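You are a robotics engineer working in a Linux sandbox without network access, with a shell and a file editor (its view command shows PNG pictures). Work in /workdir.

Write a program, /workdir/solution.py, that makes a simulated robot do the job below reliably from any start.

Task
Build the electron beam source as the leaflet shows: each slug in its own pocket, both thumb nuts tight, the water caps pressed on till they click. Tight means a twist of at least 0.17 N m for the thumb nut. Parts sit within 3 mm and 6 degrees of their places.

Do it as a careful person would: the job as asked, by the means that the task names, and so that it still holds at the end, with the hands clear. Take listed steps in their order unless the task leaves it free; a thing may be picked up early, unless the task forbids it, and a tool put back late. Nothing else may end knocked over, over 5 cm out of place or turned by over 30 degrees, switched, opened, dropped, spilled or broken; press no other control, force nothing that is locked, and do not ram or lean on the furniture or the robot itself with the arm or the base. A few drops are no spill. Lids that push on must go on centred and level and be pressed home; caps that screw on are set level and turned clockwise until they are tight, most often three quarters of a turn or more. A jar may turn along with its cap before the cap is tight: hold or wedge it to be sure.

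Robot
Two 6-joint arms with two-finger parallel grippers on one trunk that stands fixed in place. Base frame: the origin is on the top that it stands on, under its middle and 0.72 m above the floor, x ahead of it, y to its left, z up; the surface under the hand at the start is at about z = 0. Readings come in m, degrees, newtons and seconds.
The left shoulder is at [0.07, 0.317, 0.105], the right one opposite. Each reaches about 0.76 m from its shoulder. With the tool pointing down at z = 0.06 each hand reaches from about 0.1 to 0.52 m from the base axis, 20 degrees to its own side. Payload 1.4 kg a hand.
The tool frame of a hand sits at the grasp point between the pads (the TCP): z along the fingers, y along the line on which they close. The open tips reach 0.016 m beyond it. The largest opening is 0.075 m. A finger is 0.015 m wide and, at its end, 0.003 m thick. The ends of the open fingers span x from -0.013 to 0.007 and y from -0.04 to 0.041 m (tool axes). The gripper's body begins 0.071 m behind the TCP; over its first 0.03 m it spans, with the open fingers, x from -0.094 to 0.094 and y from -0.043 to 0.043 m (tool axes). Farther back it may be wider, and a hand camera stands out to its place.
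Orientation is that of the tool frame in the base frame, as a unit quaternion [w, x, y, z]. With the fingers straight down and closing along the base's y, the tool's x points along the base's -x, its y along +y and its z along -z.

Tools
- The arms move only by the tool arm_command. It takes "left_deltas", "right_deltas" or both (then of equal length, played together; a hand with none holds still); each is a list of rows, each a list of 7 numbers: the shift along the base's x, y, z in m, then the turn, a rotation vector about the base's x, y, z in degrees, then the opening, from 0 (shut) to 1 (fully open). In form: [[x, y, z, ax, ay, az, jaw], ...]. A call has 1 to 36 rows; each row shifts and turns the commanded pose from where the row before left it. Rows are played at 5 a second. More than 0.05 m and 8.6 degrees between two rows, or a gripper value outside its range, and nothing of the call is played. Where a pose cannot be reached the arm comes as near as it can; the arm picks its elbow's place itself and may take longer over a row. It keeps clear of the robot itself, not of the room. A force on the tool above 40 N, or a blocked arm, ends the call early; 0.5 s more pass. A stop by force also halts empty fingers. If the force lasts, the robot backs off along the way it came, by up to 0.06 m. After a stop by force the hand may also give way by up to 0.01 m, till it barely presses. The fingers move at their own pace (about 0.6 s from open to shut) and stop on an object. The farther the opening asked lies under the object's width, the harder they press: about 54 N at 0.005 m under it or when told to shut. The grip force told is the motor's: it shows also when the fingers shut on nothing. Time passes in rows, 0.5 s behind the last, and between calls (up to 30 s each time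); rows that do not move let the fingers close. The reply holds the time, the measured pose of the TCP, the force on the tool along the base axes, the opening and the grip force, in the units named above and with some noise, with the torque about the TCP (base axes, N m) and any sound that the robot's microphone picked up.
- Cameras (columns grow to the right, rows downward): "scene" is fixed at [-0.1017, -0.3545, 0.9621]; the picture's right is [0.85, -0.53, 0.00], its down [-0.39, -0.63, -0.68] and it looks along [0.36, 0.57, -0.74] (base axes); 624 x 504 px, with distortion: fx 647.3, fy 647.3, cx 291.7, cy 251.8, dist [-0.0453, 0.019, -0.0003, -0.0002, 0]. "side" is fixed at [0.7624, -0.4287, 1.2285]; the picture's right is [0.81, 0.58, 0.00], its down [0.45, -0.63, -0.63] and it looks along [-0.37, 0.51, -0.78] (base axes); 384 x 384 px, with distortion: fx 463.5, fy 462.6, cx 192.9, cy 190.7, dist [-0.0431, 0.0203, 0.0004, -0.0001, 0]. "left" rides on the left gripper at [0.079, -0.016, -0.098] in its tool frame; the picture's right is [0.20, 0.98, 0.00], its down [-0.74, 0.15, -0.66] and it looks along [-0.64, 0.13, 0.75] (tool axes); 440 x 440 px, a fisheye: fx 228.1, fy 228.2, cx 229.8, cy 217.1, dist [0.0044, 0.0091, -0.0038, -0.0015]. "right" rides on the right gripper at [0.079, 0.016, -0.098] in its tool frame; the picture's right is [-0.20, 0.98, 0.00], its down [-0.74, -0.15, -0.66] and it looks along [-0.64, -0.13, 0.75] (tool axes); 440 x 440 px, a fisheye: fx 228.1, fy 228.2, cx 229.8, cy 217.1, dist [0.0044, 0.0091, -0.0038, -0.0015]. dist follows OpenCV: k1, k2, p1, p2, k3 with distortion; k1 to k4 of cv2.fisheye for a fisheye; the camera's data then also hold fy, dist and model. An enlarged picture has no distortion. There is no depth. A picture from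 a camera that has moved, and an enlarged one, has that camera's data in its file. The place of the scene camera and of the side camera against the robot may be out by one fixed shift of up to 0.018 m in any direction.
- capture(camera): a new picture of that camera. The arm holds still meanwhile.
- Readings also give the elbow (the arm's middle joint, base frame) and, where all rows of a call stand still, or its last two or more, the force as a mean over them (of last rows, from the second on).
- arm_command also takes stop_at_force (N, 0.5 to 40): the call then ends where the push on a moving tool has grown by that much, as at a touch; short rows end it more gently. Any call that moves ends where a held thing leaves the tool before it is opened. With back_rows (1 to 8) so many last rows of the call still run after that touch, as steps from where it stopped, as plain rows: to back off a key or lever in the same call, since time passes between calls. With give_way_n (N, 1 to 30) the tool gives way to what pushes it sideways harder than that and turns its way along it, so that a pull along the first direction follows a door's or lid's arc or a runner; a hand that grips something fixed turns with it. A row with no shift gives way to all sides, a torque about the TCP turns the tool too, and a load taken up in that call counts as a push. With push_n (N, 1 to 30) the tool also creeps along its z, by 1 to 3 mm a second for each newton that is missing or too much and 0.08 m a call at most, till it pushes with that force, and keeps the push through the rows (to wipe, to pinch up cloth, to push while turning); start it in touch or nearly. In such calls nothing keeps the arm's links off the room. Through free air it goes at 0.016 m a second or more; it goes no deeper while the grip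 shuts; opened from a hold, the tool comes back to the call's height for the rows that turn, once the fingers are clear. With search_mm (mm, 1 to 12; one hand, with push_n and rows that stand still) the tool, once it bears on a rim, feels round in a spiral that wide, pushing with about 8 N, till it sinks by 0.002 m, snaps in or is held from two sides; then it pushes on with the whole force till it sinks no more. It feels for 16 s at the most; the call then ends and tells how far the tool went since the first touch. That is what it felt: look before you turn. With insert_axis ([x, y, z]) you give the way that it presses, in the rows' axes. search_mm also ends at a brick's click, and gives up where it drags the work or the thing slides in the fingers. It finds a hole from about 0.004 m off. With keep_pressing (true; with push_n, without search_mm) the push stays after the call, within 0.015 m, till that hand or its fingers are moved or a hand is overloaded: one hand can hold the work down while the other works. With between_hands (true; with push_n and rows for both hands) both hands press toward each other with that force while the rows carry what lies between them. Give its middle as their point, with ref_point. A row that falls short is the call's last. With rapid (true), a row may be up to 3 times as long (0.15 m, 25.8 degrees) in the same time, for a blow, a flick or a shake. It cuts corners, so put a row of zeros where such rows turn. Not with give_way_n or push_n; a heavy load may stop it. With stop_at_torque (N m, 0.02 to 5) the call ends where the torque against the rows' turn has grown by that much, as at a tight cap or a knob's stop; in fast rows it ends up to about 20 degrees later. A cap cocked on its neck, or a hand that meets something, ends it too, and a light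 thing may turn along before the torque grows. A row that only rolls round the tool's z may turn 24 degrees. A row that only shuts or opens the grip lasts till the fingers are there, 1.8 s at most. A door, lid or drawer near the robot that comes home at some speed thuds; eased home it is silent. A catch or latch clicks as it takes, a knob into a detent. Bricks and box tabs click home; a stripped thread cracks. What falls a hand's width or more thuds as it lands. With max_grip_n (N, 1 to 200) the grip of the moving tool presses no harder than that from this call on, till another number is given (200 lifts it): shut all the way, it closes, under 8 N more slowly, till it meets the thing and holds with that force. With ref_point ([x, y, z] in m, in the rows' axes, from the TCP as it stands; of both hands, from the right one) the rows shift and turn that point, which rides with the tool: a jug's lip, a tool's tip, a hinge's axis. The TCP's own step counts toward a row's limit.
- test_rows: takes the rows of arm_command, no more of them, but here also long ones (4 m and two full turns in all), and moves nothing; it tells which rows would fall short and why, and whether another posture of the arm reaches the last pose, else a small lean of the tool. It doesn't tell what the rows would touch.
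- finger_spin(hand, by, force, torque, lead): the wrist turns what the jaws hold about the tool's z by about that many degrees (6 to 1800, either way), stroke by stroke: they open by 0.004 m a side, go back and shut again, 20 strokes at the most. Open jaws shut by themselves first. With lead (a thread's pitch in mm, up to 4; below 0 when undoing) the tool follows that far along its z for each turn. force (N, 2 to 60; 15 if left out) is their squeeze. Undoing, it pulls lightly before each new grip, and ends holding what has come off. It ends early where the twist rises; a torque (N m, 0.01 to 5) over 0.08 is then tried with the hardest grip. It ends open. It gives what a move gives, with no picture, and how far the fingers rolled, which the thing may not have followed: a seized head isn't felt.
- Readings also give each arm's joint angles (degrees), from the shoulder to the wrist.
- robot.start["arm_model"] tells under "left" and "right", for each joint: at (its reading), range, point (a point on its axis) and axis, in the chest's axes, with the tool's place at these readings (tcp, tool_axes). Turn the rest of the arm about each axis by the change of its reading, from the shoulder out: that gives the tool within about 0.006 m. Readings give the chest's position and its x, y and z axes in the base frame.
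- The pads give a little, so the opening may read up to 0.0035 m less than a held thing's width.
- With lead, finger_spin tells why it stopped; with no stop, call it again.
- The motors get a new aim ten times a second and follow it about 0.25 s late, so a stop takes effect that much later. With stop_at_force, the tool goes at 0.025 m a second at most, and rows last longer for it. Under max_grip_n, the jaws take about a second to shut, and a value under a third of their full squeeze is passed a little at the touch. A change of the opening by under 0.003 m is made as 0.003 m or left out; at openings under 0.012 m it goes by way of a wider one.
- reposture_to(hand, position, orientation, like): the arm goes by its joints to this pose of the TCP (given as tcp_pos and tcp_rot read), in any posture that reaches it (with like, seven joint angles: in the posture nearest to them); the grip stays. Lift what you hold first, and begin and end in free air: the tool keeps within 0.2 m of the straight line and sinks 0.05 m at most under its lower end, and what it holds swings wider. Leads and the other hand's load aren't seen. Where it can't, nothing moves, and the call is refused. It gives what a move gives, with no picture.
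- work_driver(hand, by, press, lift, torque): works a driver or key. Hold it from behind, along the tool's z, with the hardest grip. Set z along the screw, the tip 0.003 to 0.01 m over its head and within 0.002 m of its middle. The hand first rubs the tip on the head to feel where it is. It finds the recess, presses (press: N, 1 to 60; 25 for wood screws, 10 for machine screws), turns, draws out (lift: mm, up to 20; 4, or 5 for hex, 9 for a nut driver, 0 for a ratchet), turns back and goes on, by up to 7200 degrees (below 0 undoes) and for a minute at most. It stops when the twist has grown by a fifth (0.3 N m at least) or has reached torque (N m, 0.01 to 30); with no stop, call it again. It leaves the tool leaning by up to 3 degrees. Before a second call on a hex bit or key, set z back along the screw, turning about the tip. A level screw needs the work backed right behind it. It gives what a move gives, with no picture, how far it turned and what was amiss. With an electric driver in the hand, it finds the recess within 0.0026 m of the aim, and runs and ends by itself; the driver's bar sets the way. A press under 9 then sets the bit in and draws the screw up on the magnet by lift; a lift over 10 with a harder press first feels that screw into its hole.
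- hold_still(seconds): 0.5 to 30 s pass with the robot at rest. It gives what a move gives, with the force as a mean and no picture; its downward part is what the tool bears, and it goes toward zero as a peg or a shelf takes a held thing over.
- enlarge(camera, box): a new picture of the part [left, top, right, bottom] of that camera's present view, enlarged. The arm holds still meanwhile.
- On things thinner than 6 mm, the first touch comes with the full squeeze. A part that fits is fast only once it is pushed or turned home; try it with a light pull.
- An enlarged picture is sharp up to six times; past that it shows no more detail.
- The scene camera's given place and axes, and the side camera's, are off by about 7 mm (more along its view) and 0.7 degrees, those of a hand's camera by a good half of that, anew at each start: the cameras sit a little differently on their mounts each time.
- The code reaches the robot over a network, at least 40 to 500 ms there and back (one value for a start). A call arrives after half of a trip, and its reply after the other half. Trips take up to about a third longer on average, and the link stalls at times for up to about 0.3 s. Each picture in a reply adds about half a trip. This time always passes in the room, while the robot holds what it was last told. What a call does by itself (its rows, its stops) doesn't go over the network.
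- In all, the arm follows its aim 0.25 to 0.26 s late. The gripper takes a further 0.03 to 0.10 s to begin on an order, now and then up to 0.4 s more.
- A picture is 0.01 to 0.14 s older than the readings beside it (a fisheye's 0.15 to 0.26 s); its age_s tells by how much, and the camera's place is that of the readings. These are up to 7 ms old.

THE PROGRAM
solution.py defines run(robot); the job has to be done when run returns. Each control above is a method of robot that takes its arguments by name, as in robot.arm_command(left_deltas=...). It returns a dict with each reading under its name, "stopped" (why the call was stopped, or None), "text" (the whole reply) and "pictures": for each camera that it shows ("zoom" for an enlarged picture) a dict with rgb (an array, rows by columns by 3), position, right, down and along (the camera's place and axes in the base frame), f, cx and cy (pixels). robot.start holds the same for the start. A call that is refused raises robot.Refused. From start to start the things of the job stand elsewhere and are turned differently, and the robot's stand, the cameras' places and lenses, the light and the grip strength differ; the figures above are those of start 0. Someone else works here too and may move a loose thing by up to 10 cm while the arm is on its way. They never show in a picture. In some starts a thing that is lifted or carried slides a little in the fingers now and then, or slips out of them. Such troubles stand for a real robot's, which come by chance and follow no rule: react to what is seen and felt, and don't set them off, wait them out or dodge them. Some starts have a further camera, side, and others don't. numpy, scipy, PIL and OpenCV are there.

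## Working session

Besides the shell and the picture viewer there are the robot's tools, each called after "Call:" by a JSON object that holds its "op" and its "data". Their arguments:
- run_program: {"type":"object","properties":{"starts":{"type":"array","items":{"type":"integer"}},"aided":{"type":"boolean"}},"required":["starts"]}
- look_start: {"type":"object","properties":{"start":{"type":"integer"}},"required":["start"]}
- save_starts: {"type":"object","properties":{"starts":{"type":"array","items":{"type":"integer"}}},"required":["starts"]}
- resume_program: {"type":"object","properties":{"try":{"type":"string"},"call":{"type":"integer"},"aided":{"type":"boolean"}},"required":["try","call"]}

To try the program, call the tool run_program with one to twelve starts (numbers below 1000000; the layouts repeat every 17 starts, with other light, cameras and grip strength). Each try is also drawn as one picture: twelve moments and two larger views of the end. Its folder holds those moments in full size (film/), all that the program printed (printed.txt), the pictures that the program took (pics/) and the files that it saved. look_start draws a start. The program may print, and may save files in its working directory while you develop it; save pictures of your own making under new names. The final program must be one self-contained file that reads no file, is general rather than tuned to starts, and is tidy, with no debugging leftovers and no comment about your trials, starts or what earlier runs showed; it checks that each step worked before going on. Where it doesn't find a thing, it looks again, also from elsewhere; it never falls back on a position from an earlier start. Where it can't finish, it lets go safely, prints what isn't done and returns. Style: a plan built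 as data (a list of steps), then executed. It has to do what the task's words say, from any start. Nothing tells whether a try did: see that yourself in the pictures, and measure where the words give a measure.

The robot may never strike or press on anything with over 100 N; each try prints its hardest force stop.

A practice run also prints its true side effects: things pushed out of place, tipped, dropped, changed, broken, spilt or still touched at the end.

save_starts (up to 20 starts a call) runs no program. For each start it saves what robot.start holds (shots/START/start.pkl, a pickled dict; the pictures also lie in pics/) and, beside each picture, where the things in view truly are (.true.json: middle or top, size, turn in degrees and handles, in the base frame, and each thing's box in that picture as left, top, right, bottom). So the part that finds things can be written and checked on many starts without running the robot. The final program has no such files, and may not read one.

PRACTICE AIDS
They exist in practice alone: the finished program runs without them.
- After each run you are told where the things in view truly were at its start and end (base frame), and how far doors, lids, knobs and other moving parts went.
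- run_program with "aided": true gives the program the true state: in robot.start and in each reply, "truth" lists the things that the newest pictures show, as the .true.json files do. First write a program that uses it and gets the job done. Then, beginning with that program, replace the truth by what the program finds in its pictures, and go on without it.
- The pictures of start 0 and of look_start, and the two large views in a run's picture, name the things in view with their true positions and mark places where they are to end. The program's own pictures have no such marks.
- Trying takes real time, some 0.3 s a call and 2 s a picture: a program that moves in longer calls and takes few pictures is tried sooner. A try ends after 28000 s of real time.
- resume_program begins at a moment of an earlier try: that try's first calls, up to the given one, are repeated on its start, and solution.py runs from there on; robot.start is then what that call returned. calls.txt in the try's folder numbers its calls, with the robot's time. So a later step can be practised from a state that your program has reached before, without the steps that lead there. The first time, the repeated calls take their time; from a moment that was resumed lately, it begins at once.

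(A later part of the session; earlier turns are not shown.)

```bash
cd /workdir; cat src/b_models.py; cat src/c_vision.py
```

```text
# ------------------------------------------------------------------------------- the kit's shapes

POCKETS = {(a, b): (15.0 + 25 * a, 25.0 * b) for a in (1, -1) for b in (1, -1)}
STUDS = {side: (-93.0, 26.0 * side) for side in (1, -1)}
NIPPLES = {side: (100.0, 35.0 * side) for side in (1, -1)}
SLOTS = {side: (15.0, 85.0 * side) for side in (1, -1)}


def loop(xs, ys, z):
    return [(xs[i], ys[j], z) for i, j in ((0, 0), (1, 0), (1, 1), (0, 1), (0, 0))]


def ring(x, y, z, radius, count=12):
    return [(x + radius * np.cos(a), y + radius * np.sin(a), z) for a in np.linspace(0, 2 * np.pi, count + 1)]


def plate_shape():
    pieces = [block([-118.8, 118.8], [-104.4, 104.4], [0, 9.9], None),
              Lines(loop([-118.8, 118.8], [-104.4, 104.4], 9.9), pitch=4),
              Lathe([(0, 40), (59.8, 40), (59.8, 10)], 15, 0, 3)]
    for (a, b), (x, y) in POCKETS.items():
        pieces += [Lathe([(0, 40.5), (14.55, 40.5), (16.9, 49.65), (21.5, 49.65), (22.4, 40.2)], x, y, 2.5),
                   Lathe([(0, 12), (4.3, 12), (4.3, 10)], 107 * a, 92.1 * b, 3)]
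    for x, y in STUDS.values():
        pieces.append(Lathe([(0, 53.9), (1.8, 53.9), (2.9, 52.9), (2.9, 10)], x, y, 2))
    for x, y in NIPPLES.values():
        pieces += [Lathe([(0, 54.9), (3.8, 54.9), (4.85, 53.7), (4.85, 37.8), (8.4, 37.8), (8.4, 34)], x, y, 2),
                   Lathe([(0, 34), (9, 34), (9, 10)], x, y, None)]
    for x, y in SLOTS.values():
        pieces += [block([x - 49.5, x + 49.5], [y - 8.45, y + 8.45], [10, 24.5], 4),
                   Lines(*[[(x - 45, y + side, 24.5), (x + 45, y + side, 24.5)] for side in (5.9, -5.9)], pitch=4)]
    return Shape(*pieces)


PLATE = plate_shape()
PLATE_MARKS = np.vstack([grid(np.linspace(-119, 119, 7), np.linspace(-104, 104, 6), [10]), grid([-40, 70], [-50, 50], [50])])
LINER = Shape(Lathe([(0, 4.1), (12, 4.1), (15.45, 17.2), (18.5, 17.2), (13.9, 0), (0, 0)]))
SLUG = Shape(Lathe([(0, 24), (10, 24), (11, 23), (11, 0.3), (0, 0.3)], pitch=1.2))
INSULATOR = Shape(Lathe([(3.4, 0), (3.4, 17), (4.4, 18), (8, 18), (8, 0), (3.4, 0)], pitch=1))
NUT = Shape(Lathe([(3.3, 2.5), (3.3, 13), (12.5, 13), (12.5, 2.5), (3.3, 2.5)], pitch=1.2),
            Lathe([(0, 2.5), (6, 2.5), (6, 0), (0, 0)], pitch=None))
CAP = Shape(Lathe([(0, 24), (7.7, 24), (9, 22.6), (9, 0), (6, 0), (5, 1), (5, 18), (0, 18)], pitch=1))
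CROSS = Shape(block([-50, 50], [-1.5, 1.5], [0, 26]), block([-1.5, 1.5], [-50, 50], [0, 26]),
              Lathe([(0, 52), (6, 52), (7, 51), (7, 0)]))
EMITTER = Shape(block([-40, 40], [-10.85, 10.85], [0, 13.9]),
                Lines(ring(26, 0, 14, 3.8), ring(-26, 0, 14, 3.8), loop([-11, 11], [-6, 6], 14.2)))
POLE = Shape(Hull([(x, y, z) for y in (-4, 4) for x, z in ((-45, 0), (-45, 66), (-21.5, 66), (45, 36), (45, 0))]))
RACK = Shape(block([-57, 57], [-36, 36], [0, 5], None), block([-50, 50], [-8.5, 8.5], [0, 15], None))


@dataclass(frozen=True, eq=False)
class Kind:
    """A sort of part. Its frame lies under its middle; the fingers take it across its y."""
    name: str
    shape: Shape
    repeat: int            # the turn about its z after which it looks the same; 0 if it is round
    width: float           # between the fingers
    tips: float            # how high over its foot the fingertips stay
    grip_x: float = 0.0    # where along it they take hold
    square: bool = False   # whether the fingers have to meet flat faces


KINDS = {kind.name: kind for kind in (
    Kind('liner', LINER, 0, 37, 11.0),
    Kind('slug', SLUG, 0, 22, 14.5),
    Kind('cross', CROSS, 90, 14, 34.0),
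    Kind('pole piece', POLE, 360, 8, 36.0, grip_x=-6.0, square=True),
    Kind('insulator', INSULATOR, 0, 16, 5.0),
    Kind('emitter', EMITTER, 180, 22, 3.0, square=True),
    Kind('nut', NUT, 0, 25, 3.5),
    Kind('cap', CAP, 0, 18, 10.0))}


# -------------------------------------------------------------------------------------- the bench

def on_leaflet(y, up, behind=0.0):
    return 0.5 * up + behind, y, 5 + 0.866 * up


def easel(half_width, pitch=None):
    """A board that leans back by 30 degrees, with its stand."""
    sides = (-half_width, half_width)
    return [Hull([on_leaflet(y, up, behind) for y in sides for up in (-5, 300) for behind in (0.5, 4)], pitch),
            Hull([(x, y, z) for y in sides for x, z in ((4, 0), (190, 0), (190, 5), (110, 185))], None)]


LEAFLET = Shape(*easel(210), Lines(
    [on_leaflet(y, up) for y, up, _ in loop([-210, 210], [0, 300], 0)],
    *[[on_leaflet(200, up), on_leaflet(-200, up)] for up in (8, 94.5, 182, 269)],
    *[[on_leaflet(y, low), on_leaflet(y, high)] for y, low, high in
      ((200, 8, 269), (100, 8, 269), (0, 94.5, 269), (-100, 94.5, 269), (-200, 8, 269), (-50, 8, 94.5))], pitch=8))
LEAFLET_ZONE = Thing(Shape(*easel(600)), shift(180))
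BENCH = (-395.0, 330.0), (-445.0, 440.0)
SURROUNDINGS = [Thing(Shape(body), shift()) for body in (
    block([-1200, 600], [505, 900], [-100, 1200], None),
    Lathe([(0, 1200), (30, 1200), (30, -100)], 122, 473, None),
    block([-80, 85], [-625, -444], [0, 22], None),
    block([-115, 45], [-1000, -675], [0, 145], None))] + [Thing(Shape(*easel(300)), shift(200, -770))]
UNKNOWN_PARTS = Thing(Shape(block(*BENCH, [0, 72], None)), shift())


# -------------------------------------------------------------------------------------- the robot

TRUNK = Shape(Lathe([(0, 50), (52, 50), (52, 0)], pitch=None),
              Hull([(x, y, z) for y in (-28, 28) for x, z in ((30, 50), (-35, 50), (0, 900), (-280, 900))], None))
PEDESTAL = Shape(block([-37, 37], [-101, 101], [0, 8], None), Lathe([(0, 150), (48, 150), (48, 0)], pitch=None))
DOWN = np.diag([-1.0, 1.0, -1.0, 1.0])
LIMITS = np.array([[-145, -80, 30, -86.5, -80, -115], [145, 114, 168, 86.5, 80, 115]], float)
STROKE = 75.0
FINGERTIP = 17.0

# Outlines of the left hand's fingers as its camera sees them: x, outward from the pad, z.
FINGER_OUTLINES = {
    -1: [(-53.0, 1.9, -34.6), (-11.9, -0.6, 11.6), (1.7, -0.2, 18.7), (3.6, 2.2, 18.1), (4.1, 7.2, -11.0), (4.2, 25.4, -55.0)],
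    1: [(-50.2, 2.7, -33.8), (-8.3, 0.7, 15.3), (2.0, 1.7, 18.4), (4.4, 3.4, 17.0), (4.3, 8.5, -10.7), (4.5, 24.5, -49.5)]}
# Sections through a finger: z, from x, to x, thickness.
FINGER_SECTIONS = [(FINGERTIP, -7, 5.5, 3), (12, -13, 6, 4), (6, -18, 6, 5), (-1, -24, 6, 6), (-10, -32, 6, 8),
                   (-20, -41, 6, 12), (-32, -53, 6, 17), (-45, -72, 6, 23), (-58, -92, 6, 27)]


@lru_cache(maxsize=None)
def hand_shape(side, width):
    """The gripper at an opening, for what it hides and with the edges of its fingers."""
    mirror = 1 if side == 'left' else -1
    pieces = [block([-92, 9], [-72, 72], [-92, -60], None), Lathe([(0, -60), (32, -60), (32, -200)], -44, 0, None)]
    for finger, outline in FINGER_OUTLINES.items():
        pieces.append(Lines([(x, mirror * finger * (width / 2 + y), z) for x, y, z in outline], pitch=1.2))
        for sections in (FINGER_SECTIONS[:5], FINGER_SECTIONS[4:]):
            pieces.append(Hull([(x, finger * (width / 2 + y), z + 1) for z, *xs, thickness in sections
                                for x in xs for y in (-0.5, thickness + 1)], None))
    return Shape(*pieces)


@lru_cache(maxsize=None)
def hand_balls(side, width):
    """Rows of x, y, z and radius in the tool frame."""
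    rows = []
    for z, back, front, thickness in FINGER_SECTIONS:
        radius = thickness / 2
        for x in np.linspace(back + radius, front - radius, 5):
            rows += [(x, finger * (width / 2 + radius), min(z, FINGERTIP - radius), radius) for finger in (-1, 1)]
    rows += [(x, y, -81, 20) for x in (-76, -44, -10) for y in (-32, 0, 32)]
    rows += [(x, y, -70, 16) for x in (-80, -44, -8) for y in (width / 2 + 20, -width / 2 - 20)]
    rows += [(-44, 0, -115, 38), (-44, 0, -150, 38), (-74, 0, -104, 22)]
    lens = np.array([86, -16 if side == 'left' else 16, -107])
    rows += [(*lens, 24)] + [(*(lens + share * ([-44, 0, -125] - lens)), 12) for share in (0.25, 0.4, 0.55, 0.7)]
    return np.array(rows, float)


# Balls round the links: index of the link's frame, x, y, z, radius.
LINK_BALLS = np.array([(0, 0, 0, z, 42) for z in (60, 110, 160)] + [
    (0, 0, 0, 215, 52), (0, 0, 0, 264, 56), (1, -50, 0, 15, 56), (1, -58, 0, 65, 50), (1, -60, 0, 115, 38),
    (1, -60, 0, 160, 38), (1, -60, 0, 205, 40), (1, -60, 0, 245, 48),
    (2, 0, 0, -74, 45), (2, 45, 0, -74, 45), (2, 25, 0, -30, 42)], float)


# ----------------------------------------------------------------------------------------- vision

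Fit = namedtuple('Fit', 'pose cover score share')


class View:
    """An enlarged picture, the pose of its camera and the things that may stand in its way."""

    def __init__(self, picture, camera, screens=()):
        self.rgb, self.f = np.asarray(picture['rgb']), picture['f']
        self.centre = np.array([picture['cx'], picture['cy']]) - 0.4
        self.size = np.array(self.rgb.shape[1::-1])
        self.camera, self.screens = camera, list(screens)
        self.tones = 100 * np.sqrt(self.rgb.astype(np.float32) / 255 + 0.02)
        self.cache = {}

    @property
    def eye(self):
        return self.camera[:3, 3]

    def project(self, points):
        local = moved(inv(self.camera), points)
        return self.f * local[..., :2] / np.maximum(local[..., 2:], 1e-3) + self.centre

    def sees(self, points, but=None):
        pixels = self.project(points)
        seen = ((pixels > 2) & (pixels < self.size - 3)).all(1)
        for screen in self.screens:
            if screen is not but and seen.any():
                seen[seen] = ~screen.hides(points[seen], self.eye)
        return seen

    def field(self, blur, soft):
        """Squared gradients, at twice their angle, in units of the picture's grain (soft: under 1)."""
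        level = int(round(2 * np.log2(max(blur, 0.8) / 0.8)))
        if (level, soft) not in self.cache:
            if soft:
                field = self.field(blur, False)
                field = field / (1 + norm(field, axis=2, keepdims=True))
            else:
                sigma = 0.8 * 2 ** (level / 2)
                smooth = cv2.GaussianBlur(self.tones, (0, 0), sigma)
                gx, gy = (cv2.Sobel(smooth, -1, i, 1 - i, scale=sigma / 6.4) for i in (1, 0))
                field = np.dstack([(gx * gx - gy * gy).sum(2), (2 * gx * gy).sum(2)])
                field /= np.clip(6 * np.percentile(norm(field[::3, ::3], axis=2), 35), 0.3, 2.5) * sigma ** 0.5
            self.cache[level, soft] = field
        return self.cache[level, soft]

    def across(self, pixels, normals, blur, soft=False):
        """How strongly edges with these normals show at these pixels."""
        flat = pixels.reshape(len(pixels), -1, 2).astype(np.float32)
        found = np.vstack([cv2.remap(self.field(blur, soft), flat[i:i + 30000], None, cv2.INTER_LINEAR)
                           for i in range(0, len(flat), 30000)]).reshape(pixels.shape)
        nx, ny = normals[..., 0], normals[..., 1]
        return found[..., 0] * (nx * nx - ny * ny) + found[..., 1] * 2 * nx * ny

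    def sweep(self, edges, spots, tolerance):
        """How well the edges show when they are shifted to each of the spots."""
        turn = self.camera[:3, :3].astype(np.float32)
        spots, ways = (spots - self.eye).astype(np.float32) @ turn, edges[:, 3:6].astype(np.float32) @ turn
        x, y, z = (spots[:, k, None] + edges[:, :3].astype(np.float32) @ turn[:, k] for k in range(3))
        z = np.maximum(z, 1)
        x, y = x / z, y / z
        nx, ny = ways[:, 1] - y * ways[:, 2], x * ways[:, 2] - ways[:, 0]
        pixels = np.stack([x, y], -1) * np.float32(self.f) + self.centre.astype(np.float32)
        blur = tolerance * self.f / np.median(norm(spots[::17], axis=1))
        return (self.across(pixels, np.stack([nx, ny], -1), blur, True) / (nx * nx + ny * ny + 1e-6)).mean(1)

    def normals(self, points, directions):
        along = unit(self.project(points + 0.2 * directions) - self.project(points))
        return along[..., ::-1] * [1, -1]

    def trace(self, pose, edges):
        """Pixels and normals of edge points, and how the pixels move with a twist of the pose."""
        points = moved(pose, edges[:, :3])
        pixels = self.project(points)
        rates = np.stack([(self.project(points + 0.01 * pose[:3, k]) - pixels) / 0.01 for k in range(3)], -1)
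        rates = np.concatenate([rates, np.radians(np.cross(edges[:, None, :3], rates))], -1)
        return pixels, self.normals(points, edges[:, 3:6] @ pose[:3, :3].T), rates

    def edges_of(self, shape, pose, but=None):
        """The edges in sight, and their share of those that face the camera."""
        edges = shape.edges(moved(inv(pose), [self.eye])[0])
        seen = self.sees(moved(pose, edges[:, :3] + 3 * edges[:, 6:]), but)
        return edges[seen], seen.mean()

    def peaks(self, pixels, normals, width):
        """Offsets and strengths of the edges met along each normal."""
        stride = max(0.75, width / 3)
        offsets = stride * np.arange(-9, 10)
        profile = np.sqrt(self.across(pixels[:, None] + offsets[:, None] * normals[:, None],
                                      normals[:, None], 0.8 * stride).clip(0))
        a, b, c = profile[:, :-2], profile[:, 1:-1], profile[:, 2:]
        strength = (b >= a) * (b > c) * (b > 0.7) * b * b / (1.5 + b * b)
        return offsets[1:-1] + stride * np.clip(0.5 * (a - c) / np.minimum(a - 2 * b + c, -1e-6), -1, 1), strength

    def colour(self, points):
        """Hue (degrees), saturation and brightness at those of the points that are in sight."""
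        pixels = self.project(points[self.sees(points)]).round().astype(int)
        if len(pixels) < 4:
            return None
        mean = np.median(self.rgb[pixels[:, 1], pixels[:, 0]], axis=0).astype(np.float32) / 255
        return cv2.cvtColor(mean[None, None], cv2.COLOR_RGB2HSV)[0, 0]


def best_cells(scores, places, apart, count):
    """Indices of the highest scores, no two of them closer together than apart."""
    scores, chosen = scores.copy(), []
    while len(chosen) < count and len(scores) and scores.max() > -np.inf:
        chosen.append(int(scores.argmax()))
        scores[norm(places - places[chosen[-1]], axis=1) < apart] = -np.inf
    return chosen


def refine(shape, start, prior, views, pose, width, but):
    """Draws the shape's edges onto those of the pictures, from width pixels off down to under one."""
    weight, widths = inv(prior), np.geomspace(max(width, 1.5), 0.7, 4 + int(2 * np.log2(max(width, 1))))
    for k, width in enumerate(widths):
        if k in (0, len(widths) - 2):
            edges, shares = zip(*(view.edges_of(shape, pose, but) for view in views))
            if sum(map(len, edges)) < 12:
                return Fit(start, prior, 0.0, 0.0)
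        rows = []
        for view, seen in zip(views, edges):
            if len(seen):
                pixels, normals, rates = view.trace(pose, seen)
                scale = view.f / norm(moved(pose, seen[:, :3]) - view.eye, axis=1)
                rows.append((np.einsum('ni,nij->nj', normals, rates), *view.peaks(pixels, normals, width), scale))
        rates, offsets, strength, scale = (np.concatenate(column) for column in zip(*rows))
        slack = np.sqrt(width ** 2 + (0.12 * scale) ** 2)[:, None]
        trust = min(1.0, 60 / len(rates)) / (0.5 * slack[:, 0]) ** 2
        before, change = untwist(inv(start) @ pose), np.zeros(6)
        for _ in range(3):
            misses = (offsets - (rates @ change)[:, None]) / slack
            belief = strength * np.exp(-0.5 * misses ** 2)
            belief /= belief.sum(1, keepdims=True) + 0.15
            information = weight + rates.T @ (rates * (trust * belief.sum(1))[:, None])
            change = np.linalg.solve(information, rates.T @ (trust * (belief * offsets).sum(1)) - weight @ before)
        pose = pose @ twist(change)
    score = (strength * np.exp(-0.25 * misses ** 2)).max(1).mean()
    return Fit(pose, inv(information), float(score), float(max(shares)))


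def fit(shape, start, prior, views, but=None, tries=2):
    """The pose near start at which the shape fits the views best; prior is the twist's covariance."""
    view = views[0]
    edges, _ = view.edges_of(shape, start, but)
    if len(edges) < 8:
        return refine(shape, start, prior, views, start, 4.0, but)
    pixels, normals, rates = view.trace(start, edges[::1 + len(edges) // 300])
    drift = rates.mean(0)
    cover = drift @ prior @ drift.T + np.eye(2)
    reach = 3 * np.sqrt(np.linalg.eigvalsh(cover).max())
    gain = prior @ drift.T @ inv(cover)
    warp = np.sqrt(np.einsum('nij,jk,nik->n', rates, prior - gain @ drift @ prior, rates).mean())
    stride = max(1.0, reach / 16, warp / 3)
    shifts = grid(*[np.arange(-np.ceil(reach / stride), np.ceil(reach / stride) + 1) * stride] * 2)
    odds = np.einsum('ni,ij,nj->n', shifts, inv(cover), shifts)
    shifts, odds = shifts[odds < 12], odds[odds < 12]
    scores = view.across(shifts[:, None] + pixels, normals, 0.8 * stride, soft=True).mean(1) - 0.003 * odds
    fits = [refine(shape, start, prior, views, start @ twist(gain @ shifts[k]), max(1.5 * stride, warp), but)
            for k in best_cells(scores, shifts, 3 * stride, tries)]
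    misfit = [untwist(inv(start) @ found.pose) for found in fits]
    return fits[int(np.argmax([f.score - 0.002 * v @ inv(prior) @ v for f, v in zip(fits, misfit)]))]
```

```bash
cd /workdir; cat src/d_arm.py; cat dev/mk.py
```

```text
# ------------------------------------------------------------------------------------------- arms

def links(joints):
    """Frames of the upper arm, forearm, wrist and tool, from the arm's foot."""
    q = np.moveaxis(np.asarray(joints, float), -1, 0)
    upper = rot('z', q[0]) @ shift(20, 0, 105) @ rot('y', q[1])
    fore = upper @ shift(z=264) @ rot('y', q[2])
    wrist = fore @ shift(-60, 0, 245) @ rot('y', q[3] - 180)
    return upper, fore, wrist, wrist @ shift(z=-74) @ rot('x', q[4]) @ rot('z', q[5]) @ DOWN @ shift(44, 0, 166.3)


def solve(tool):
    """Joint angles for tool poses given from the arm's foot; nan where there are none."""
    hub = tool @ shift(-44, 0, -166.3) @ DOWN
    x, y, z = np.moveaxis(hub[..., :3, 3], -1, 0)
    swing = np.arctan2(y, x)
    turn = rot('z', -np.degrees(swing)) @ hub
    pitch = np.arctan2(turn[..., 0, 2], turn[..., 2, 2])
    out, up = np.hypot(x, y) - 20 + 74 * np.sin(pitch), z - 105 + 74 * np.cos(pitch)
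    fore = np.hypot(60, 245)
    cosine = (out ** 2 + up ** 2 - 264 ** 2 - fore ** 2) / (2 * 264 * fore)
    bend = np.arccos(np.where(np.abs(cosine) < 1, cosine, np.nan))
    shoulder = np.arctan2(out, up) - np.arctan2(fore * np.sin(bend), 264 + fore * cosine)
    elbow = bend + np.arctan2(60, 245)
    return np.degrees(np.stack([swing, shoulder, elbow, pitch + np.pi - shoulder - elbow,
                                -np.arcsin(turn[..., 1, 2].clip(-1, 1)),
                                np.arctan2(turn[..., 1, 0], turn[..., 1, 1])], -1))


def leeway(joints):
    """Degrees to the nearest joint limit."""
    return np.nan_to_num(np.minimum(joints - LIMITS[0], LIMITS[1] - joints).min(-1), nan=-1.0)


def camera_reading(picture):
    return frame(picture['right'], picture['down'], picture['along'], 1000 * np.array(picture['position']))


class Camera:
    """Takes enlarged pictures of chosen places."""

    def __init__(self, robot, name):
        self.robot, self.name = robot, name
        picture = robot.start['pictures'][name]
        self.f, self.centre = picture['f'], np.array([picture['cx'], picture['cy']])
        self.size = np.array(np.shape(picture['rgb'])[1::-1])
        self.fisheye = picture.get('model') == 'fisheye'
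        self.reading = camera_reading(picture)

    def pixels(self, pose, points):
        local = moved(inv(pose), points)
        off = norm(local[..., :2], axis=-1, keepdims=True) + 1e-9
        angle = np.arctan2(off, local[..., 2:])
        return self.centre + self.f * local[..., :2] / off * (angle if self.fisheye else np.tan(angle.clip(0, 1.4)))

    def box(self, pose, points, margin, widest=1000):
        pixels = self.pixels(pose, points).clip(0, self.size)
        middle, half = (pixels.min(0) + pixels.max(0)) / 2, np.ptp(pixels, axis=0) / 2 + margin
        half = np.clip((half / self.size).max() * self.size, self.size / 12, np.minimum(widest, self.size / 2))
        middle = middle.clip(half, self.size - half)
        return np.r_[middle - half, middle + half]

    def enlarge(self, box):
        return self.robot.enlarge(camera=self.name, box=[int(v) for v in box])['pictures']['zoom']


class Arm:
    """One arm with its hand camera. It learns how its true pose differs from its readings."""

    OFFSETS, PLAY, FOOT, TOOL, SAG = slice(0, 6), slice(6, 12), slice(12, 15), slice(15, 21), slice(21, 24)
    PLAY_SIZE = np.array([0.08, 0.08, 0.1, 0.15, 0.15, 0.2])

    def __init__(self, cell, side):
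        self.cell, self.robot, self.side = cell, cell.robot, side
        self.root = shift(60, 300 if side == 'left' else -300)
        self.camera = Camera(self.robot, side)
        self.errors = np.zeros(24)
        self.cover = spread(1.2, 0.7, 0.8, 2.5, 1.2, 2, *self.PLAY_SIZE, 16, 16, 6,
                            1, 1, 1, 0.3, 0.3, 0.3, 0.3, 0.4, 0.3)
        self.joints, self.load, self.held = None, None, None
        self.note(self.robot.start)
        self.aim, self.jaw = self.reading, self.width
        self.stated_mount = self.mount = inv(self.reading) @ self.camera.reading

    # What is known of the arm

    def note(self, reply):
        w, x, y, z = reply[self.side + '_tcp_rot']
        reading = shift(*1000 * np.array(reply[self.side + '_tcp_pos']))
        reading[:3, :3] = Rotation.from_quat([x, y, z, w]).as_matrix()
        self.width, self.reply = 1000 * reply[self.side + '_width'], reply
        self.note_pose(reading)

    def note_pose(self, reading):
        joints = solve(inv(self.root) @ reading)
        if self.joints is not None:
            kept = np.ones(24)
            kept[self.PLAY] = np.exp(-np.abs(joints - self.joints) / 8)
            self.errors, self.cover = self.errors * kept, self.cover * np.outer(kept, kept)
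            self.cover[self.PLAY, self.PLAY] += np.diag(self.PLAY_SIZE ** 2 * (1 - kept[self.PLAY] ** 2))
        self.reading, self.joints = reading, joints

    def bending(self, joints, errors):
        """True minus read joint angles."""
        fore = np.radians(joints[..., 1] + joints[..., 2])
        levers = np.stack([np.sin(np.radians(joints[..., 1])), np.sin(fore) - 1,
                           np.sin(fore + np.radians(joints[..., 3]))], -1)
        out = np.zeros_like(joints) + errors[self.OFFSETS] + errors[self.PLAY]
        out[..., 1:4] += errors[self.SAG] * np.cumsum(levers[..., ::-1], -1)[..., ::-1]
        return out

    def foot(self, errors=None):
        return shift(*(self.errors if errors is None else errors)[self.FOOT]) @ self.cell.stand @ self.root

    def frames(self, joints, errors=None):
        errors = self.errors if errors is None else errors
        *frames, tool = (self.foot(errors) @ link for link in links(joints + self.bending(joints, errors)))
        return *frames, tool @ twist(errors[self.TOOL])

    def joints_for(self, tool):
        true = solve(inv(self.foot()) @ tool @ inv(twist(self.errors[self.TOOL])))
        return true - self.bending(true, self.errors)

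    @property
    def tool(self):
        return self.frames(self.joints)[3]

    @property
    def eye(self):
        return self.tool @ self.mount

    def balls(self, joints, width=None):
        """Middles and radii of balls round the links, then round the hand."""
        frames = self.frames(joints)
        hand = hand_balls(self.side, round(self.width if width is None else width))
        middles = [moved(frames[k], LINK_BALLS[LINK_BALLS[:, 0] == k, 1:4]) for k in range(3)]
        return np.concatenate(middles + [moved(frames[3], hand[:, :3])], -2), np.r_[LINK_BALLS[:, 4], hand[:, 3]]

    def body(self):
        middles, radii = self.balls(self.joints)
        return Balls(middles[radii > 2.9], np.maximum(radii[radii > 2.9], 8))

    def clearance(self, joints, things, width=None, load=None, cap=25.0):
        """Least gap, for each set of joint angles, between the things and the arm with a load's points."""
        middles, radii = self.balls(joints, width)
        upper, count = middles[:, :4], len(LINK_BALLS)
        hand, large = middles[:, count:][:, radii[count:] > 10], radii[count:][radii[count:] > 10]
        own = (norm(hand[:, :, None] - upper[:, None], axis=-1) - large[:, None] - radii[:4]).min((1, 2))
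        if load is not None:
            middles = np.concatenate([middles, moved(self.frames(joints)[3], load)], 1)
            radii = np.r_[radii, np.ones(len(load))]
        pedestal = Thing(PEDESTAL, self.foot())
        gaps = np.minimum(middles[..., 2] - radii, cap).ravel()
        points, sizes = middles.reshape(-1, 3), np.tile(radii, len(middles))
        for thing in [pedestal] + things:
            near = np.tile(np.arange(len(radii)) >= (3 if thing is pedestal else 0), len(middles))
            if isinstance(thing, Thing):
                near &= points[:, 2] - sizes < thing.corners[:, 2].max() + cap
            gaps[near] = np.minimum(gaps[near], thing.gaps(points[near], sizes[near], cap))
        return np.minimum(gaps.reshape(len(middles), -1).min(1), own)

    # Seeing

    def view(self, box):
        picture = self.camera.enlarge(box)
        self.note_pose(camera_reading(picture) @ inv(self.stated_mount))
        hand = Thing(hand_shape(self.side, round(self.width)), self.tool)
        if self.load:
            self.load.pose = self.tool @ self.held
        return View(picture, self.eye, [hand, self.cell.other(self).body()] + self.cell.screens())

    def look_at(self, points, margin=12):
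        return self.view(self.camera.box(self.eye, points, margin, 115))

    def find_mount(self):
        """Finds how the camera sits on the hand, from the fingers in its picture."""
        outline = Shape(block([-1, 1], [-1, 1], [-301, -300], None), *hand_shape(self.side, round(self.width, 1)).pieces[2::3])
        tips = grid([-30, 10], [-55, 55], [-25, 25])
        view = View(self.camera.enlarge(self.camera.box(self.stated_mount, tips, 0)), self.stated_mount)
        found = fit(outline, shift(), spread(4, 4, 4, 0.35, 0.35, 0.35), [view], tries=4)
        if found.score > 0.7:
            self.mount = inv(found.pose) @ self.stated_mount
        return found.score > 0.7

    def sight_plate(self, view):
        """Corrects what is known of the arm's errors by where the plate shows in a view."""
        def apparent(errors):
            return untwist(view.camera @ inv(self.frames(self.joints, errors)[3] @ self.mount))

        rates = np.transpose([(apparent(self.errors + 0.01 * e) - apparent(self.errors)) / 0.01 for e in np.eye(24)])
        for doubt in (1, 16):
            cover = self.cover.copy()
            cover[self.PLAY, self.PLAY] += np.diag(0.1 * doubt ** 1.5 * self.PLAY_SIZE ** 2)
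            prior = rates @ cover @ rates.T
            found = fit(PLATE, shift(), prior, [view], self.cell.plate)
            if found.score > 0.5:
                gain = cover @ rates.T @ inv(prior)
                for _ in range(3):
                    self.errors = self.errors + gain @ (untwist(found.pose) - apparent(self.errors))
                self.cover = cover - gain @ (prior - found.cover) @ gain.T
                return True
        return False

    def look_at_plate(self):
        """Sights the part of the plate that the camera sees best."""
        pixels = self.camera.pixels(self.eye, PLATE_MARKS)
        open_view = (norm(pixels - self.camera.centre, axis=1) < 215) & (pixels[:, 1] < self.camera.centre[1] + 90)
        return open_view.sum() > 3 and self.sight_plate(self.look_at(PLATE_MARKS[open_view], 8))

    # Moving

    def send(self, readings, rest=1, **options):
        """Plays rows that lead the commanded pose through the given read poses."""
        jaw = float(np.clip(self.jaw / STROKE, 0, 1))
        steps = [step_between(a, b) for a, b in zip([self.aim] + readings, readings)] + [np.zeros(6)] * rest
        rows = [[*map(float, step[:3] / 1000), *map(float, step[3:]), jaw] for step in steps]
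        for first in range(0, len(rows), 36):
            self.note(self.robot.arm_command(**{self.side + '_deltas': rows[first:first + 36]}, **options))
            if self.reply['stopped']:
                self.aim = self.reading
                return False
        self.aim = readings[-1] if readings else self.aim
        return True

    def slide(self, step, pace=12.0, rest=1, **options):
        """Moves the commanded pose straight by a step in the robot's axes, at pace mm a row."""
        count = int(np.ceil(max(norm(step[:3]) / pace, norm(step[3:]) / 5, 1)))
        return self.send([stepped(self.aim, step * k / count) for k in range(1, count + 1)], rest, **options)

    def step_to(self, tool):
        """The step in the robot's axes from the present reading to a true pose of the tool."""
        joints = self.joints_for(tool)
        if leeway(joints) < -1:
            raise Trouble('the hand cannot reach there')
        return step_between(self.reading, self.root @ links(joints)[3])

    def reach(self, tool, pace=12.0, **options):
        return self.slide(self.step_to(tool), pace, **options)

    def settle(self, tool, within=0.35):
        """Creeps to a pose in free air, making up for the lag of the soft joints."""
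        for _ in range(6):
            step = self.step_to(tool)
            miss = step_between(self.tool @ shift(z=25), tool @ shift(z=25))
            if norm(miss[:2]) < within and abs(miss[2]) < 3 * within and norm(miss[3:]) < 1.5 * within:
                return
            if not self.slide(0.9 * step, 8.0):
                raise Trouble('the hand was stopped')

    def set_jaw(self, width, **options):
        self.jaw = min(width, STROKE)
        self.send([], 2, **options)

    def load_points(self):
        return None if self.load is None else moved(self.held, self.load.points)

    def travel(self, goal):
        """Goes to the goal's joint angles by a way that is clear of everything."""
        corners = self.find_way(goal)
        readings, rest = [], np.zeros(6)
        for a, b in zip(corners, corners[1:]):
            tools = self.root @ links(np.linspace(a, b, 9))[3]
            steps = np.array([step_between(p, q) for p, q in zip(tools, tools[1:])])
            count = int(8 * max(norm(steps[:, :3], axis=1).max() / 34, norm(steps[:, 3:], axis=1).max() / 7.2)) + 1
            shares = np.r_[0.4, np.arange(count + 1) + 1.0, count + 1.4] / (count + 1.4)
            shares[1:-1] -= 0.2 / (count + 1.4)
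            readings += list(self.root @ links(a + shares[:, None] * (b - a))[3])
        if not self.send(readings, 2):
            raise Trouble(f'the {self.side} arm was stopped: {self.reply["stopped"]}')

    def find_way(self, goal):
        """Corners in joint space from here to the goal: a lazily checked road map."""
        things = self.cell.obstacles(self) + [self.cell.other(self).body()]
        width, load = max(self.width, self.jaw), self.load_points()
        ends = np.array([self.joints, goal])
        end_gaps, end_points = self.clearance(ends, things, width, load), self.frames(ends)[3][:, :3, 3]

        def free(a, b):
            joints = np.linspace(a, b, int(np.abs((b - a) * [1, 1, 1, 0.7, 0.6, 0.4]).max() / 1.3) + 3)
            away = norm(self.frames(joints)[3][:, None, :3, 3] - end_points, axis=-1)
            needed = (end_gaps - 1.5 + 0.15 * away).min(1).clip(None, 14)
            return (self.clearance(joints, things, width, load, 16) >= needed).all()

        if free(*ends):
            return ends
        random, nodes, known = np.random.default_rng(0), ends, {(0, 1): False}
        for _ in range(4):
            base = ends[0] + random.uniform(-0.3, 1.3, (90, 1)).clip(0, 1) * (ends[1] - ends[0])
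            fresh = base + random.uniform(0, 1, (90, 1)) ** 2 * (([0, -5, 85, 70, 0, 0] - base) * [0, 1, 1, 1, 1, 0]
                                                                + random.normal(0, 1, (90, 6)) * [20, 12, 15, 15, 15, 50])
            lifts = self.joints_for(np.array([shift(z=z) @ tool for tool in self.frames(ends)[3] for z in (25, 60)]))
            fresh = np.vstack([fresh, lifts + random.normal(0, 0.5, lifts.shape)])
            fresh = fresh[~np.isnan(fresh).any(1)].clip(*LIMITS)
            nodes = np.vstack([nodes, fresh[self.clearance(fresh, things, width, load) > 14]])
            lengths = norm((nodes[:, None] - nodes) * [1, 1, 1, 0.8, 0.8, 0.8], axis=-1) + 15
            for (i, j), good in known.items():
                lengths[i, j] = lengths[j, i] = lengths[i, j] if good else np.inf
            for _ in range(80):
                way = shortest_way(lengths)
                for i, j in zip(way, way[1:]):
                    key = min(i, j), max(i, j)
                    if key not in known:
                        known[key] = free(nodes[i], nodes[j])
                    if not known[key]:
                        lengths[i, j] = lengths[j, i] = np.inf
                        break
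                else:
                    if way:
                        return nodes[way]
                    break
        raise Trouble(f'the {self.side} arm finds no clear way')


def shortest_way(lengths):
    """Nodes from 0 to 1; empty if they are not joined."""
    _, before = dijkstra(lengths, indices=1, return_predecessors=True)
    way = [0]
    while before[way[-1]] >= 0:
        way.append(int(before[way[-1]]))
    return way if way[-1] == 1 else []


import sys,glob,os
os.chdir(os.path.dirname(os.path.abspath(__file__)))
src=''.join(open(f).read() for f in sorted(glob.glob('../src/[a-z]_*.py')))
open('core.py','w').write(src)
if len(sys.argv)>1:
    open('../solution.py','w').write(src+''.join('\n\n'+open(a).read() for a in sys.argv[1:] if a!='final'))
```

View /workdir/start0/pics/000_scene.png

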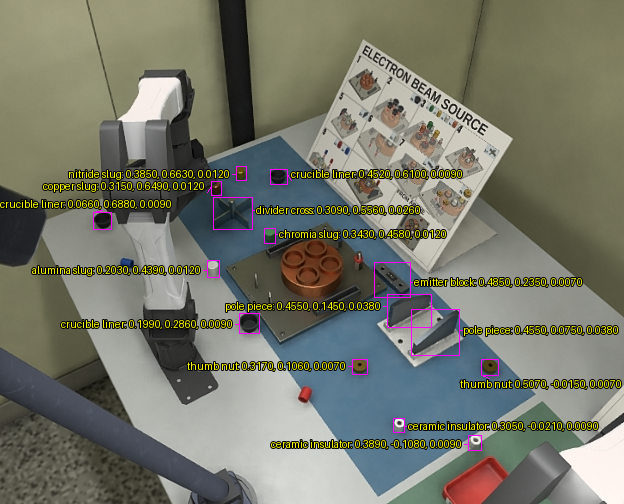

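View /workdir/pics/leaflet0.png

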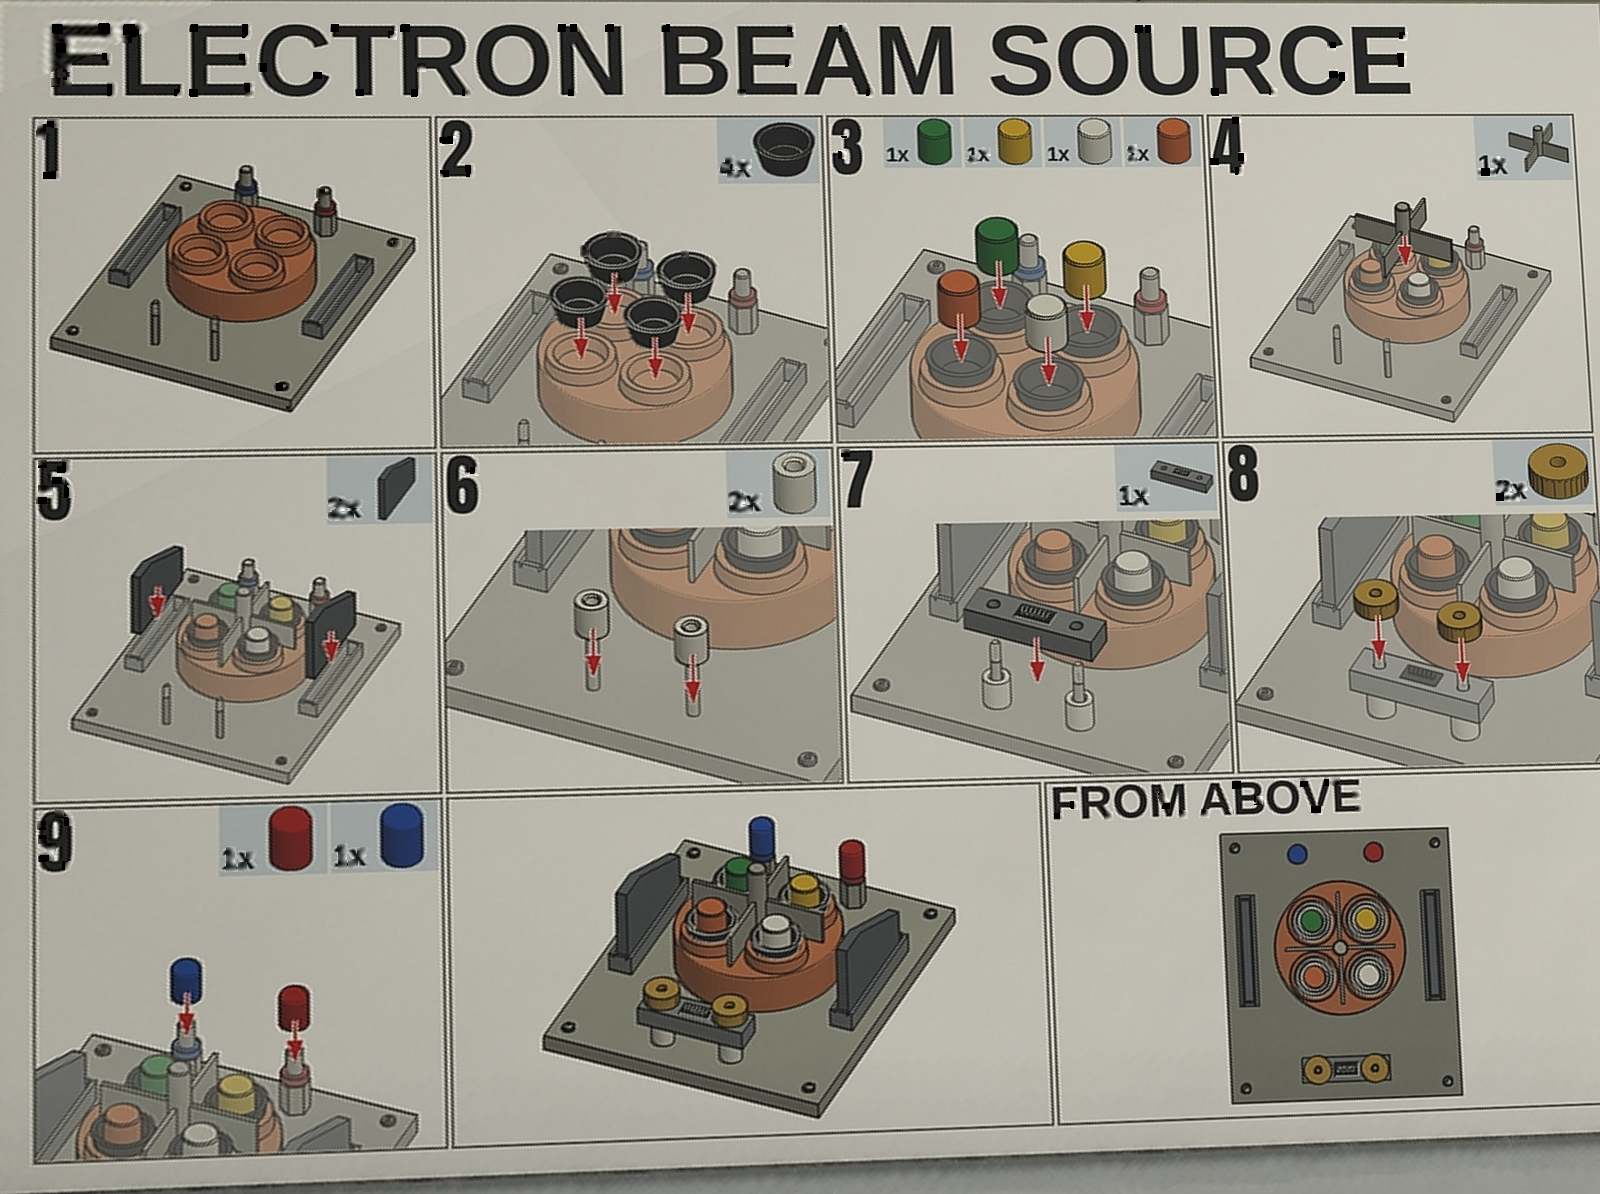

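```bash
cd /workdir; cat dev/dv.py; cat dev/sc.py; cat dev/lf.py; ls runs shots/0 pics
```

```text
from core import *
import pickle,json,time,sys,os
np.set_printoptions(linewidth=200,suppress=True,precision=2)
def camera_of(p,O=(0,0,0)): return frame(p['right'],p['down'],p['along'],np.array(p['position'])*1000-O)
def draw(view,shape,pose,s=1.5,im=None,col=(0,255,0),gamma=.75):
    if im is None: im=cv2.resize((255*(view.rgb[...,::-1]/255.)**gamma).astype(np.uint8),None,fx=s,fy=s,interpolation=cv2.INTER_CUBIC)
    if shape is None: return im
    e,_=view.edges_of(shape,pose)
    for a in (view.project(moved(pose,e[:,:3]))+.5)*s-.5:
        cv2.circle(im,(int(a[0]*16),int(a[1]*16)),10,col,-1,cv2.LINE_AA,4)
    return im
def sheet(ims,n=3,name='a'):
    h=max(i.shape[0] for i in ims); w=max(i.shape[1] for i in ims)
    ims=[cv2.copyMakeBorder(i,0,h-i.shape[0],0,w-i.shape[1],0) for i in ims]
    while len(ims)%n: ims.append(ims[0]*0)
    cv2.imwrite(f'/workdir/pics/{name}.png',np.vstack([np.hstack(ims[i:i+n]) for i in range(0,len(ims),n)]))
def bundle(build,par,items,free,widths=(2,2,1.5,1.5,1,1,.8,.8),psig=2.0,offset=False):
    """items: [views,pose,prior,start,arg]"""
    par=dict(par); p0=dict(par); n=len(free)+2; off=np.zeros(2)
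    for w in widths:
        H=np.zeros((n+6*len(items),)*2); b=np.zeros(len(H)); sc=[]
        for i,k in enumerate(free): H[i,i]+=1/psig**2; b[i]+=(p0[k]-par[k])/psig**2
        H[n-2,n-2]+=1 if offset else 1e9; H[n-1,n-1]+=1 if offset else 1e9
        cache={}
        for j,it in enumerate(items):
            views,pose,prior,start,arg=it; ix=np.r_[np.arange(n),n+6*j+np.arange(6)]
            for v in views:
                a=v.arg if hasattr(v,'arg') else arg
                if a not in cache: cache[a]=[build(par,a)]+[build({**par,k:par[k]+1e-3},a) for k in free]
                S=cache[a]; eye=moved(inv(pose),[v.eye])[0]
                E=[np.vstack([p.edges(eye) for p in s.pieces]) for s in S]
                m=~S[0].hides(E[0][:,:3]+E[0][:,6:],eye)&v.sees(moved(pose,E[0][:,:3]))
                if m.sum()<5: continue
                u,nn,J=v.trace(pose,E[0][m]); scale=v.f/norm(moved(pose,E[0][m,:3])-v.eye,axis=1)
                Jp=[]
                for e in E[1:]:
                    d=((v.project(moved(pose,e[m,:3]))-u)*nn).sum(1)/1e-3 if len(e)==len(m) else 0*scale
                    Jp.append(np.where(np.abs(d)<10*scale,d,0))
                J=np.c_[np.array(Jp).T,nn,np.einsum('ni,nij->nj',nn,J)]
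                ww=w*max(1,np.median(scale)/4)
                o,s=v.peaks(u,nn,ww); bel=s*np.exp(-.5*(o/ww)**2); sc.append(bel.max(1).mean()); bel/=bel.sum(1,keepdims=True)+.15
                H[np.ix_(ix,ix)]+=J.T@(J*bel.sum(1)[:,None])/ww**2; b[ix]+=J.T@(bel*o).sum(1)/ww**2
            s_=slice(n+6*j,n+6*j+6); H[s_,s_]+=inv(prior); b[s_]-=inv(prior)@untwist(inv(start)@pose)
        x=np.linalg.solve(H,b)
        for i,k in enumerate(free): par[k]+=x[i]
        off+=x[n-2:n]
        for j,it in enumerate(items):
            it[1]=it[1]@twist(x[n+6*j:n+6*j+6])
            for v in it[0]: v.centre=v.centre+x[n-2:n]
    sd=np.sqrt(np.diag(inv(H)))
    print('score',round(np.mean(sc),3),'off',off,' '.join(f'{k}={par[k]:.2f}({sd[i]:.2f})' for i,k in enumerate(free)))
    return par
def oproj(p,c):
    m=p.get('model'); fy=p.get('fy',p['f'])
    if m=='fisheye':
        r=np.hypot(c[...,0],c[...,1])+1e-12; th=np.arctan2(r,c[...,2]); k=p['dist']
        s=th*(1+k[0]*th**2+k[1]*th**4+k[2]*th**6+k[3]*th**8)/r; x,y=c[...,0]*s,c[...,1]*s
    else:
        x,y=c[...,0]/c[...,2],c[...,1]/c[...,2]
        if m=='radial':
            k=p['dist']; r2=x*x+y*y; s=1+k[0]*r2+k[1]*r2**2+k[4]*r2**3
            x,y=x*s+2*k[2]*x*y+k[3]*(r2+2*x*x), y*s+k[2]*(r2+2*y*y)+2*k[3]*x*y
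    return np.stack([p['f']*x+p['cx'],fy*y+p['cy']],-1)
def fake(p,f=None,c=None,size=None):
    f=f or p['f']; size=size or p['rgb'].shape[1::-1]; c=(p['cx'],p['cy']) if c is None else c
    x,y=np.meshgrid(np.arange(size[0])+.5,np.arange(size[1])+.5); u=(oproj(p,np.dstack([(x-c[0])/f,(y-c[1])/f,1+0*x]))-.5).astype(np.float32)
    return dict(rgb=cv2.remap(p['rgb'],u,None,cv2.INTER_CUBIC),f=f,cx=c[0],cy=c[1],**{k:p[k] for k in('position','right','down','along')})
def shot(i):
    st=pickle.load(open(f'/workdir/shots/{i}/start.pkl','rb')); T={}
    for cam in st['pictures']:
        for t in json.load(open(f'/workdir/shots/{i}/pics/000_{cam}.true.json'))['things']: T[tuple(t['centre'])]=t
    T=list(T.values()); pole=max([t['centre'] for t in T if t['name']=='pole piece'],key=lambda c:c[1])
    return st,T,np.array([pole[0]*1000-110,pole[1]*1000+180,0])
from dv import *
out={}; ims=[]
for i in range(17):
    st,T,O=shot(i)
    for cam in ('scene','side'):
        if cam not in st['pictures']: continue
        p=fake(st['pictures'][cam]); v=View(p,camera_of(p,O)); e=v.eye
        A=np.eye(6); A[:3,3:]=np.radians(np.cross(np.eye(3),e)).T*-1
        f=fit(PLATE,np.eye(4),spread(15,15,12,.7,.7,.7),[v]); v.camera=inv(f.pose)@v.camera
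        out[i,cam]=(p,v.camera,O); print(i,cam,O[:2],round(f.score,2),p['f'],v.eye.round())
        if cam=='scene':
            im=draw(v,None,None,1); im=cv2.resize(im,(480,int(480*im.shape[0]/im.shape[1]))); cv2.putText(im,str(i),(5,25),0,.8,(0,255,255),2); ims.append(im[:400])
pickle.dump(out,open('sc.pkl','wb')); sheet(ims[1:],4)
from dv import *
from scipy.optimize import least_squares
S=pickle.load(open('sc.pkl','rb'))
def build(g,a=None):
    g=type('g',(),g); P=lambda y,s:(s*np.sin(np.radians(g.lean)),y,g.z0+s*np.cos(np.radians(g.lean)))
    L=[[P(g.W,0),P(g.W,g.H),P(-g.W,g.H),P(-g.W,0),P(g.W,0)]]
    return Shape(Lines(*L[:1],pitch=8.1),Hull([np.add(P(y,s),(d,0,0)) for y in(g.W,-g.W) for s in(0,g.H) for d in(0,3)],None))
C={0:[(363,39),(514,138),(431,271),(307,159)],11:[(242,95),(408,93),(390,207),(249,209)],14:[(431,83),(579,217),(470,334),(357,193)]}
V={k:View(*S[k,'scene'][:2]) for k in C}
def f(x):
    P=lambda y,s:(s*np.sin(np.radians(x[0])),y,s*np.cos(np.radians(x[0]))); X=[P(x[1],x[2]),P(-x[1],x[2]),P(-x[1],0),P(x[1],0)]
    return np.concatenate([(V[k].project(moved(shift(x[3+3*i],x[4+3*i])@rot('z',x[5+3*i]),X))-C[k]).ravel() for i,k in enumerate(C)])
s=least_squares(f,[25,205,305]+[200,0,0]*3); print(s.x,s.fun)
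par=dict(lean=s.x[0],W=s.x[1],H=s.x[2],z0=0)
items=[[[V[k]],shift(s.x[3+3*i],s.x[4+3*i])@rot('z',s.x[5+3*i]),spread(20,20,.01,.01,.01,5),0,0] for i,k in enumerate(C)]
for it in items: it[3]=it[1]
par=bundle(build,par,items,list(par),psig=5)
v=V[0]; T=items[0][1]
p=json.load(open('../runs/002_start0/pics/001_zoom.json')); p['rgb']=cv2.imread('../runs/002_start0/pics/001_zoom.png')[...,::-1].copy(); z=View(p,v.camera)
y,t=np.meshgrid(np.arange(230,-230,-.4),np.arange(330,-20,-.4)); a=np.radians(par['lean'])
im=cv2.remap(p['rgb'][...,::-1].copy(),z.project(moved(T,np.dstack([t*np.sin(a),y,par['z0']+t*np.cos(a)]))).astype(np.float32),None,cv2.INTER_CUBIC)
for k in range(-200,201,50): im[::5,int((230-k)/.4)]=(0,0,255)
for k in range(0,301,50): im[int((330-k)/.4),::5]=(0,0,255)
cv2.imwrite('../pics/a.png',im)
pics:
a.png
b.png
leaflet0.png
s0.png
s1.png
s2.png

runs:
002_start0
003_start0
004_start0
005_start0
006_start0
007_start1
007_start2
007_start4

shots/0:
pics
start.pkl
```

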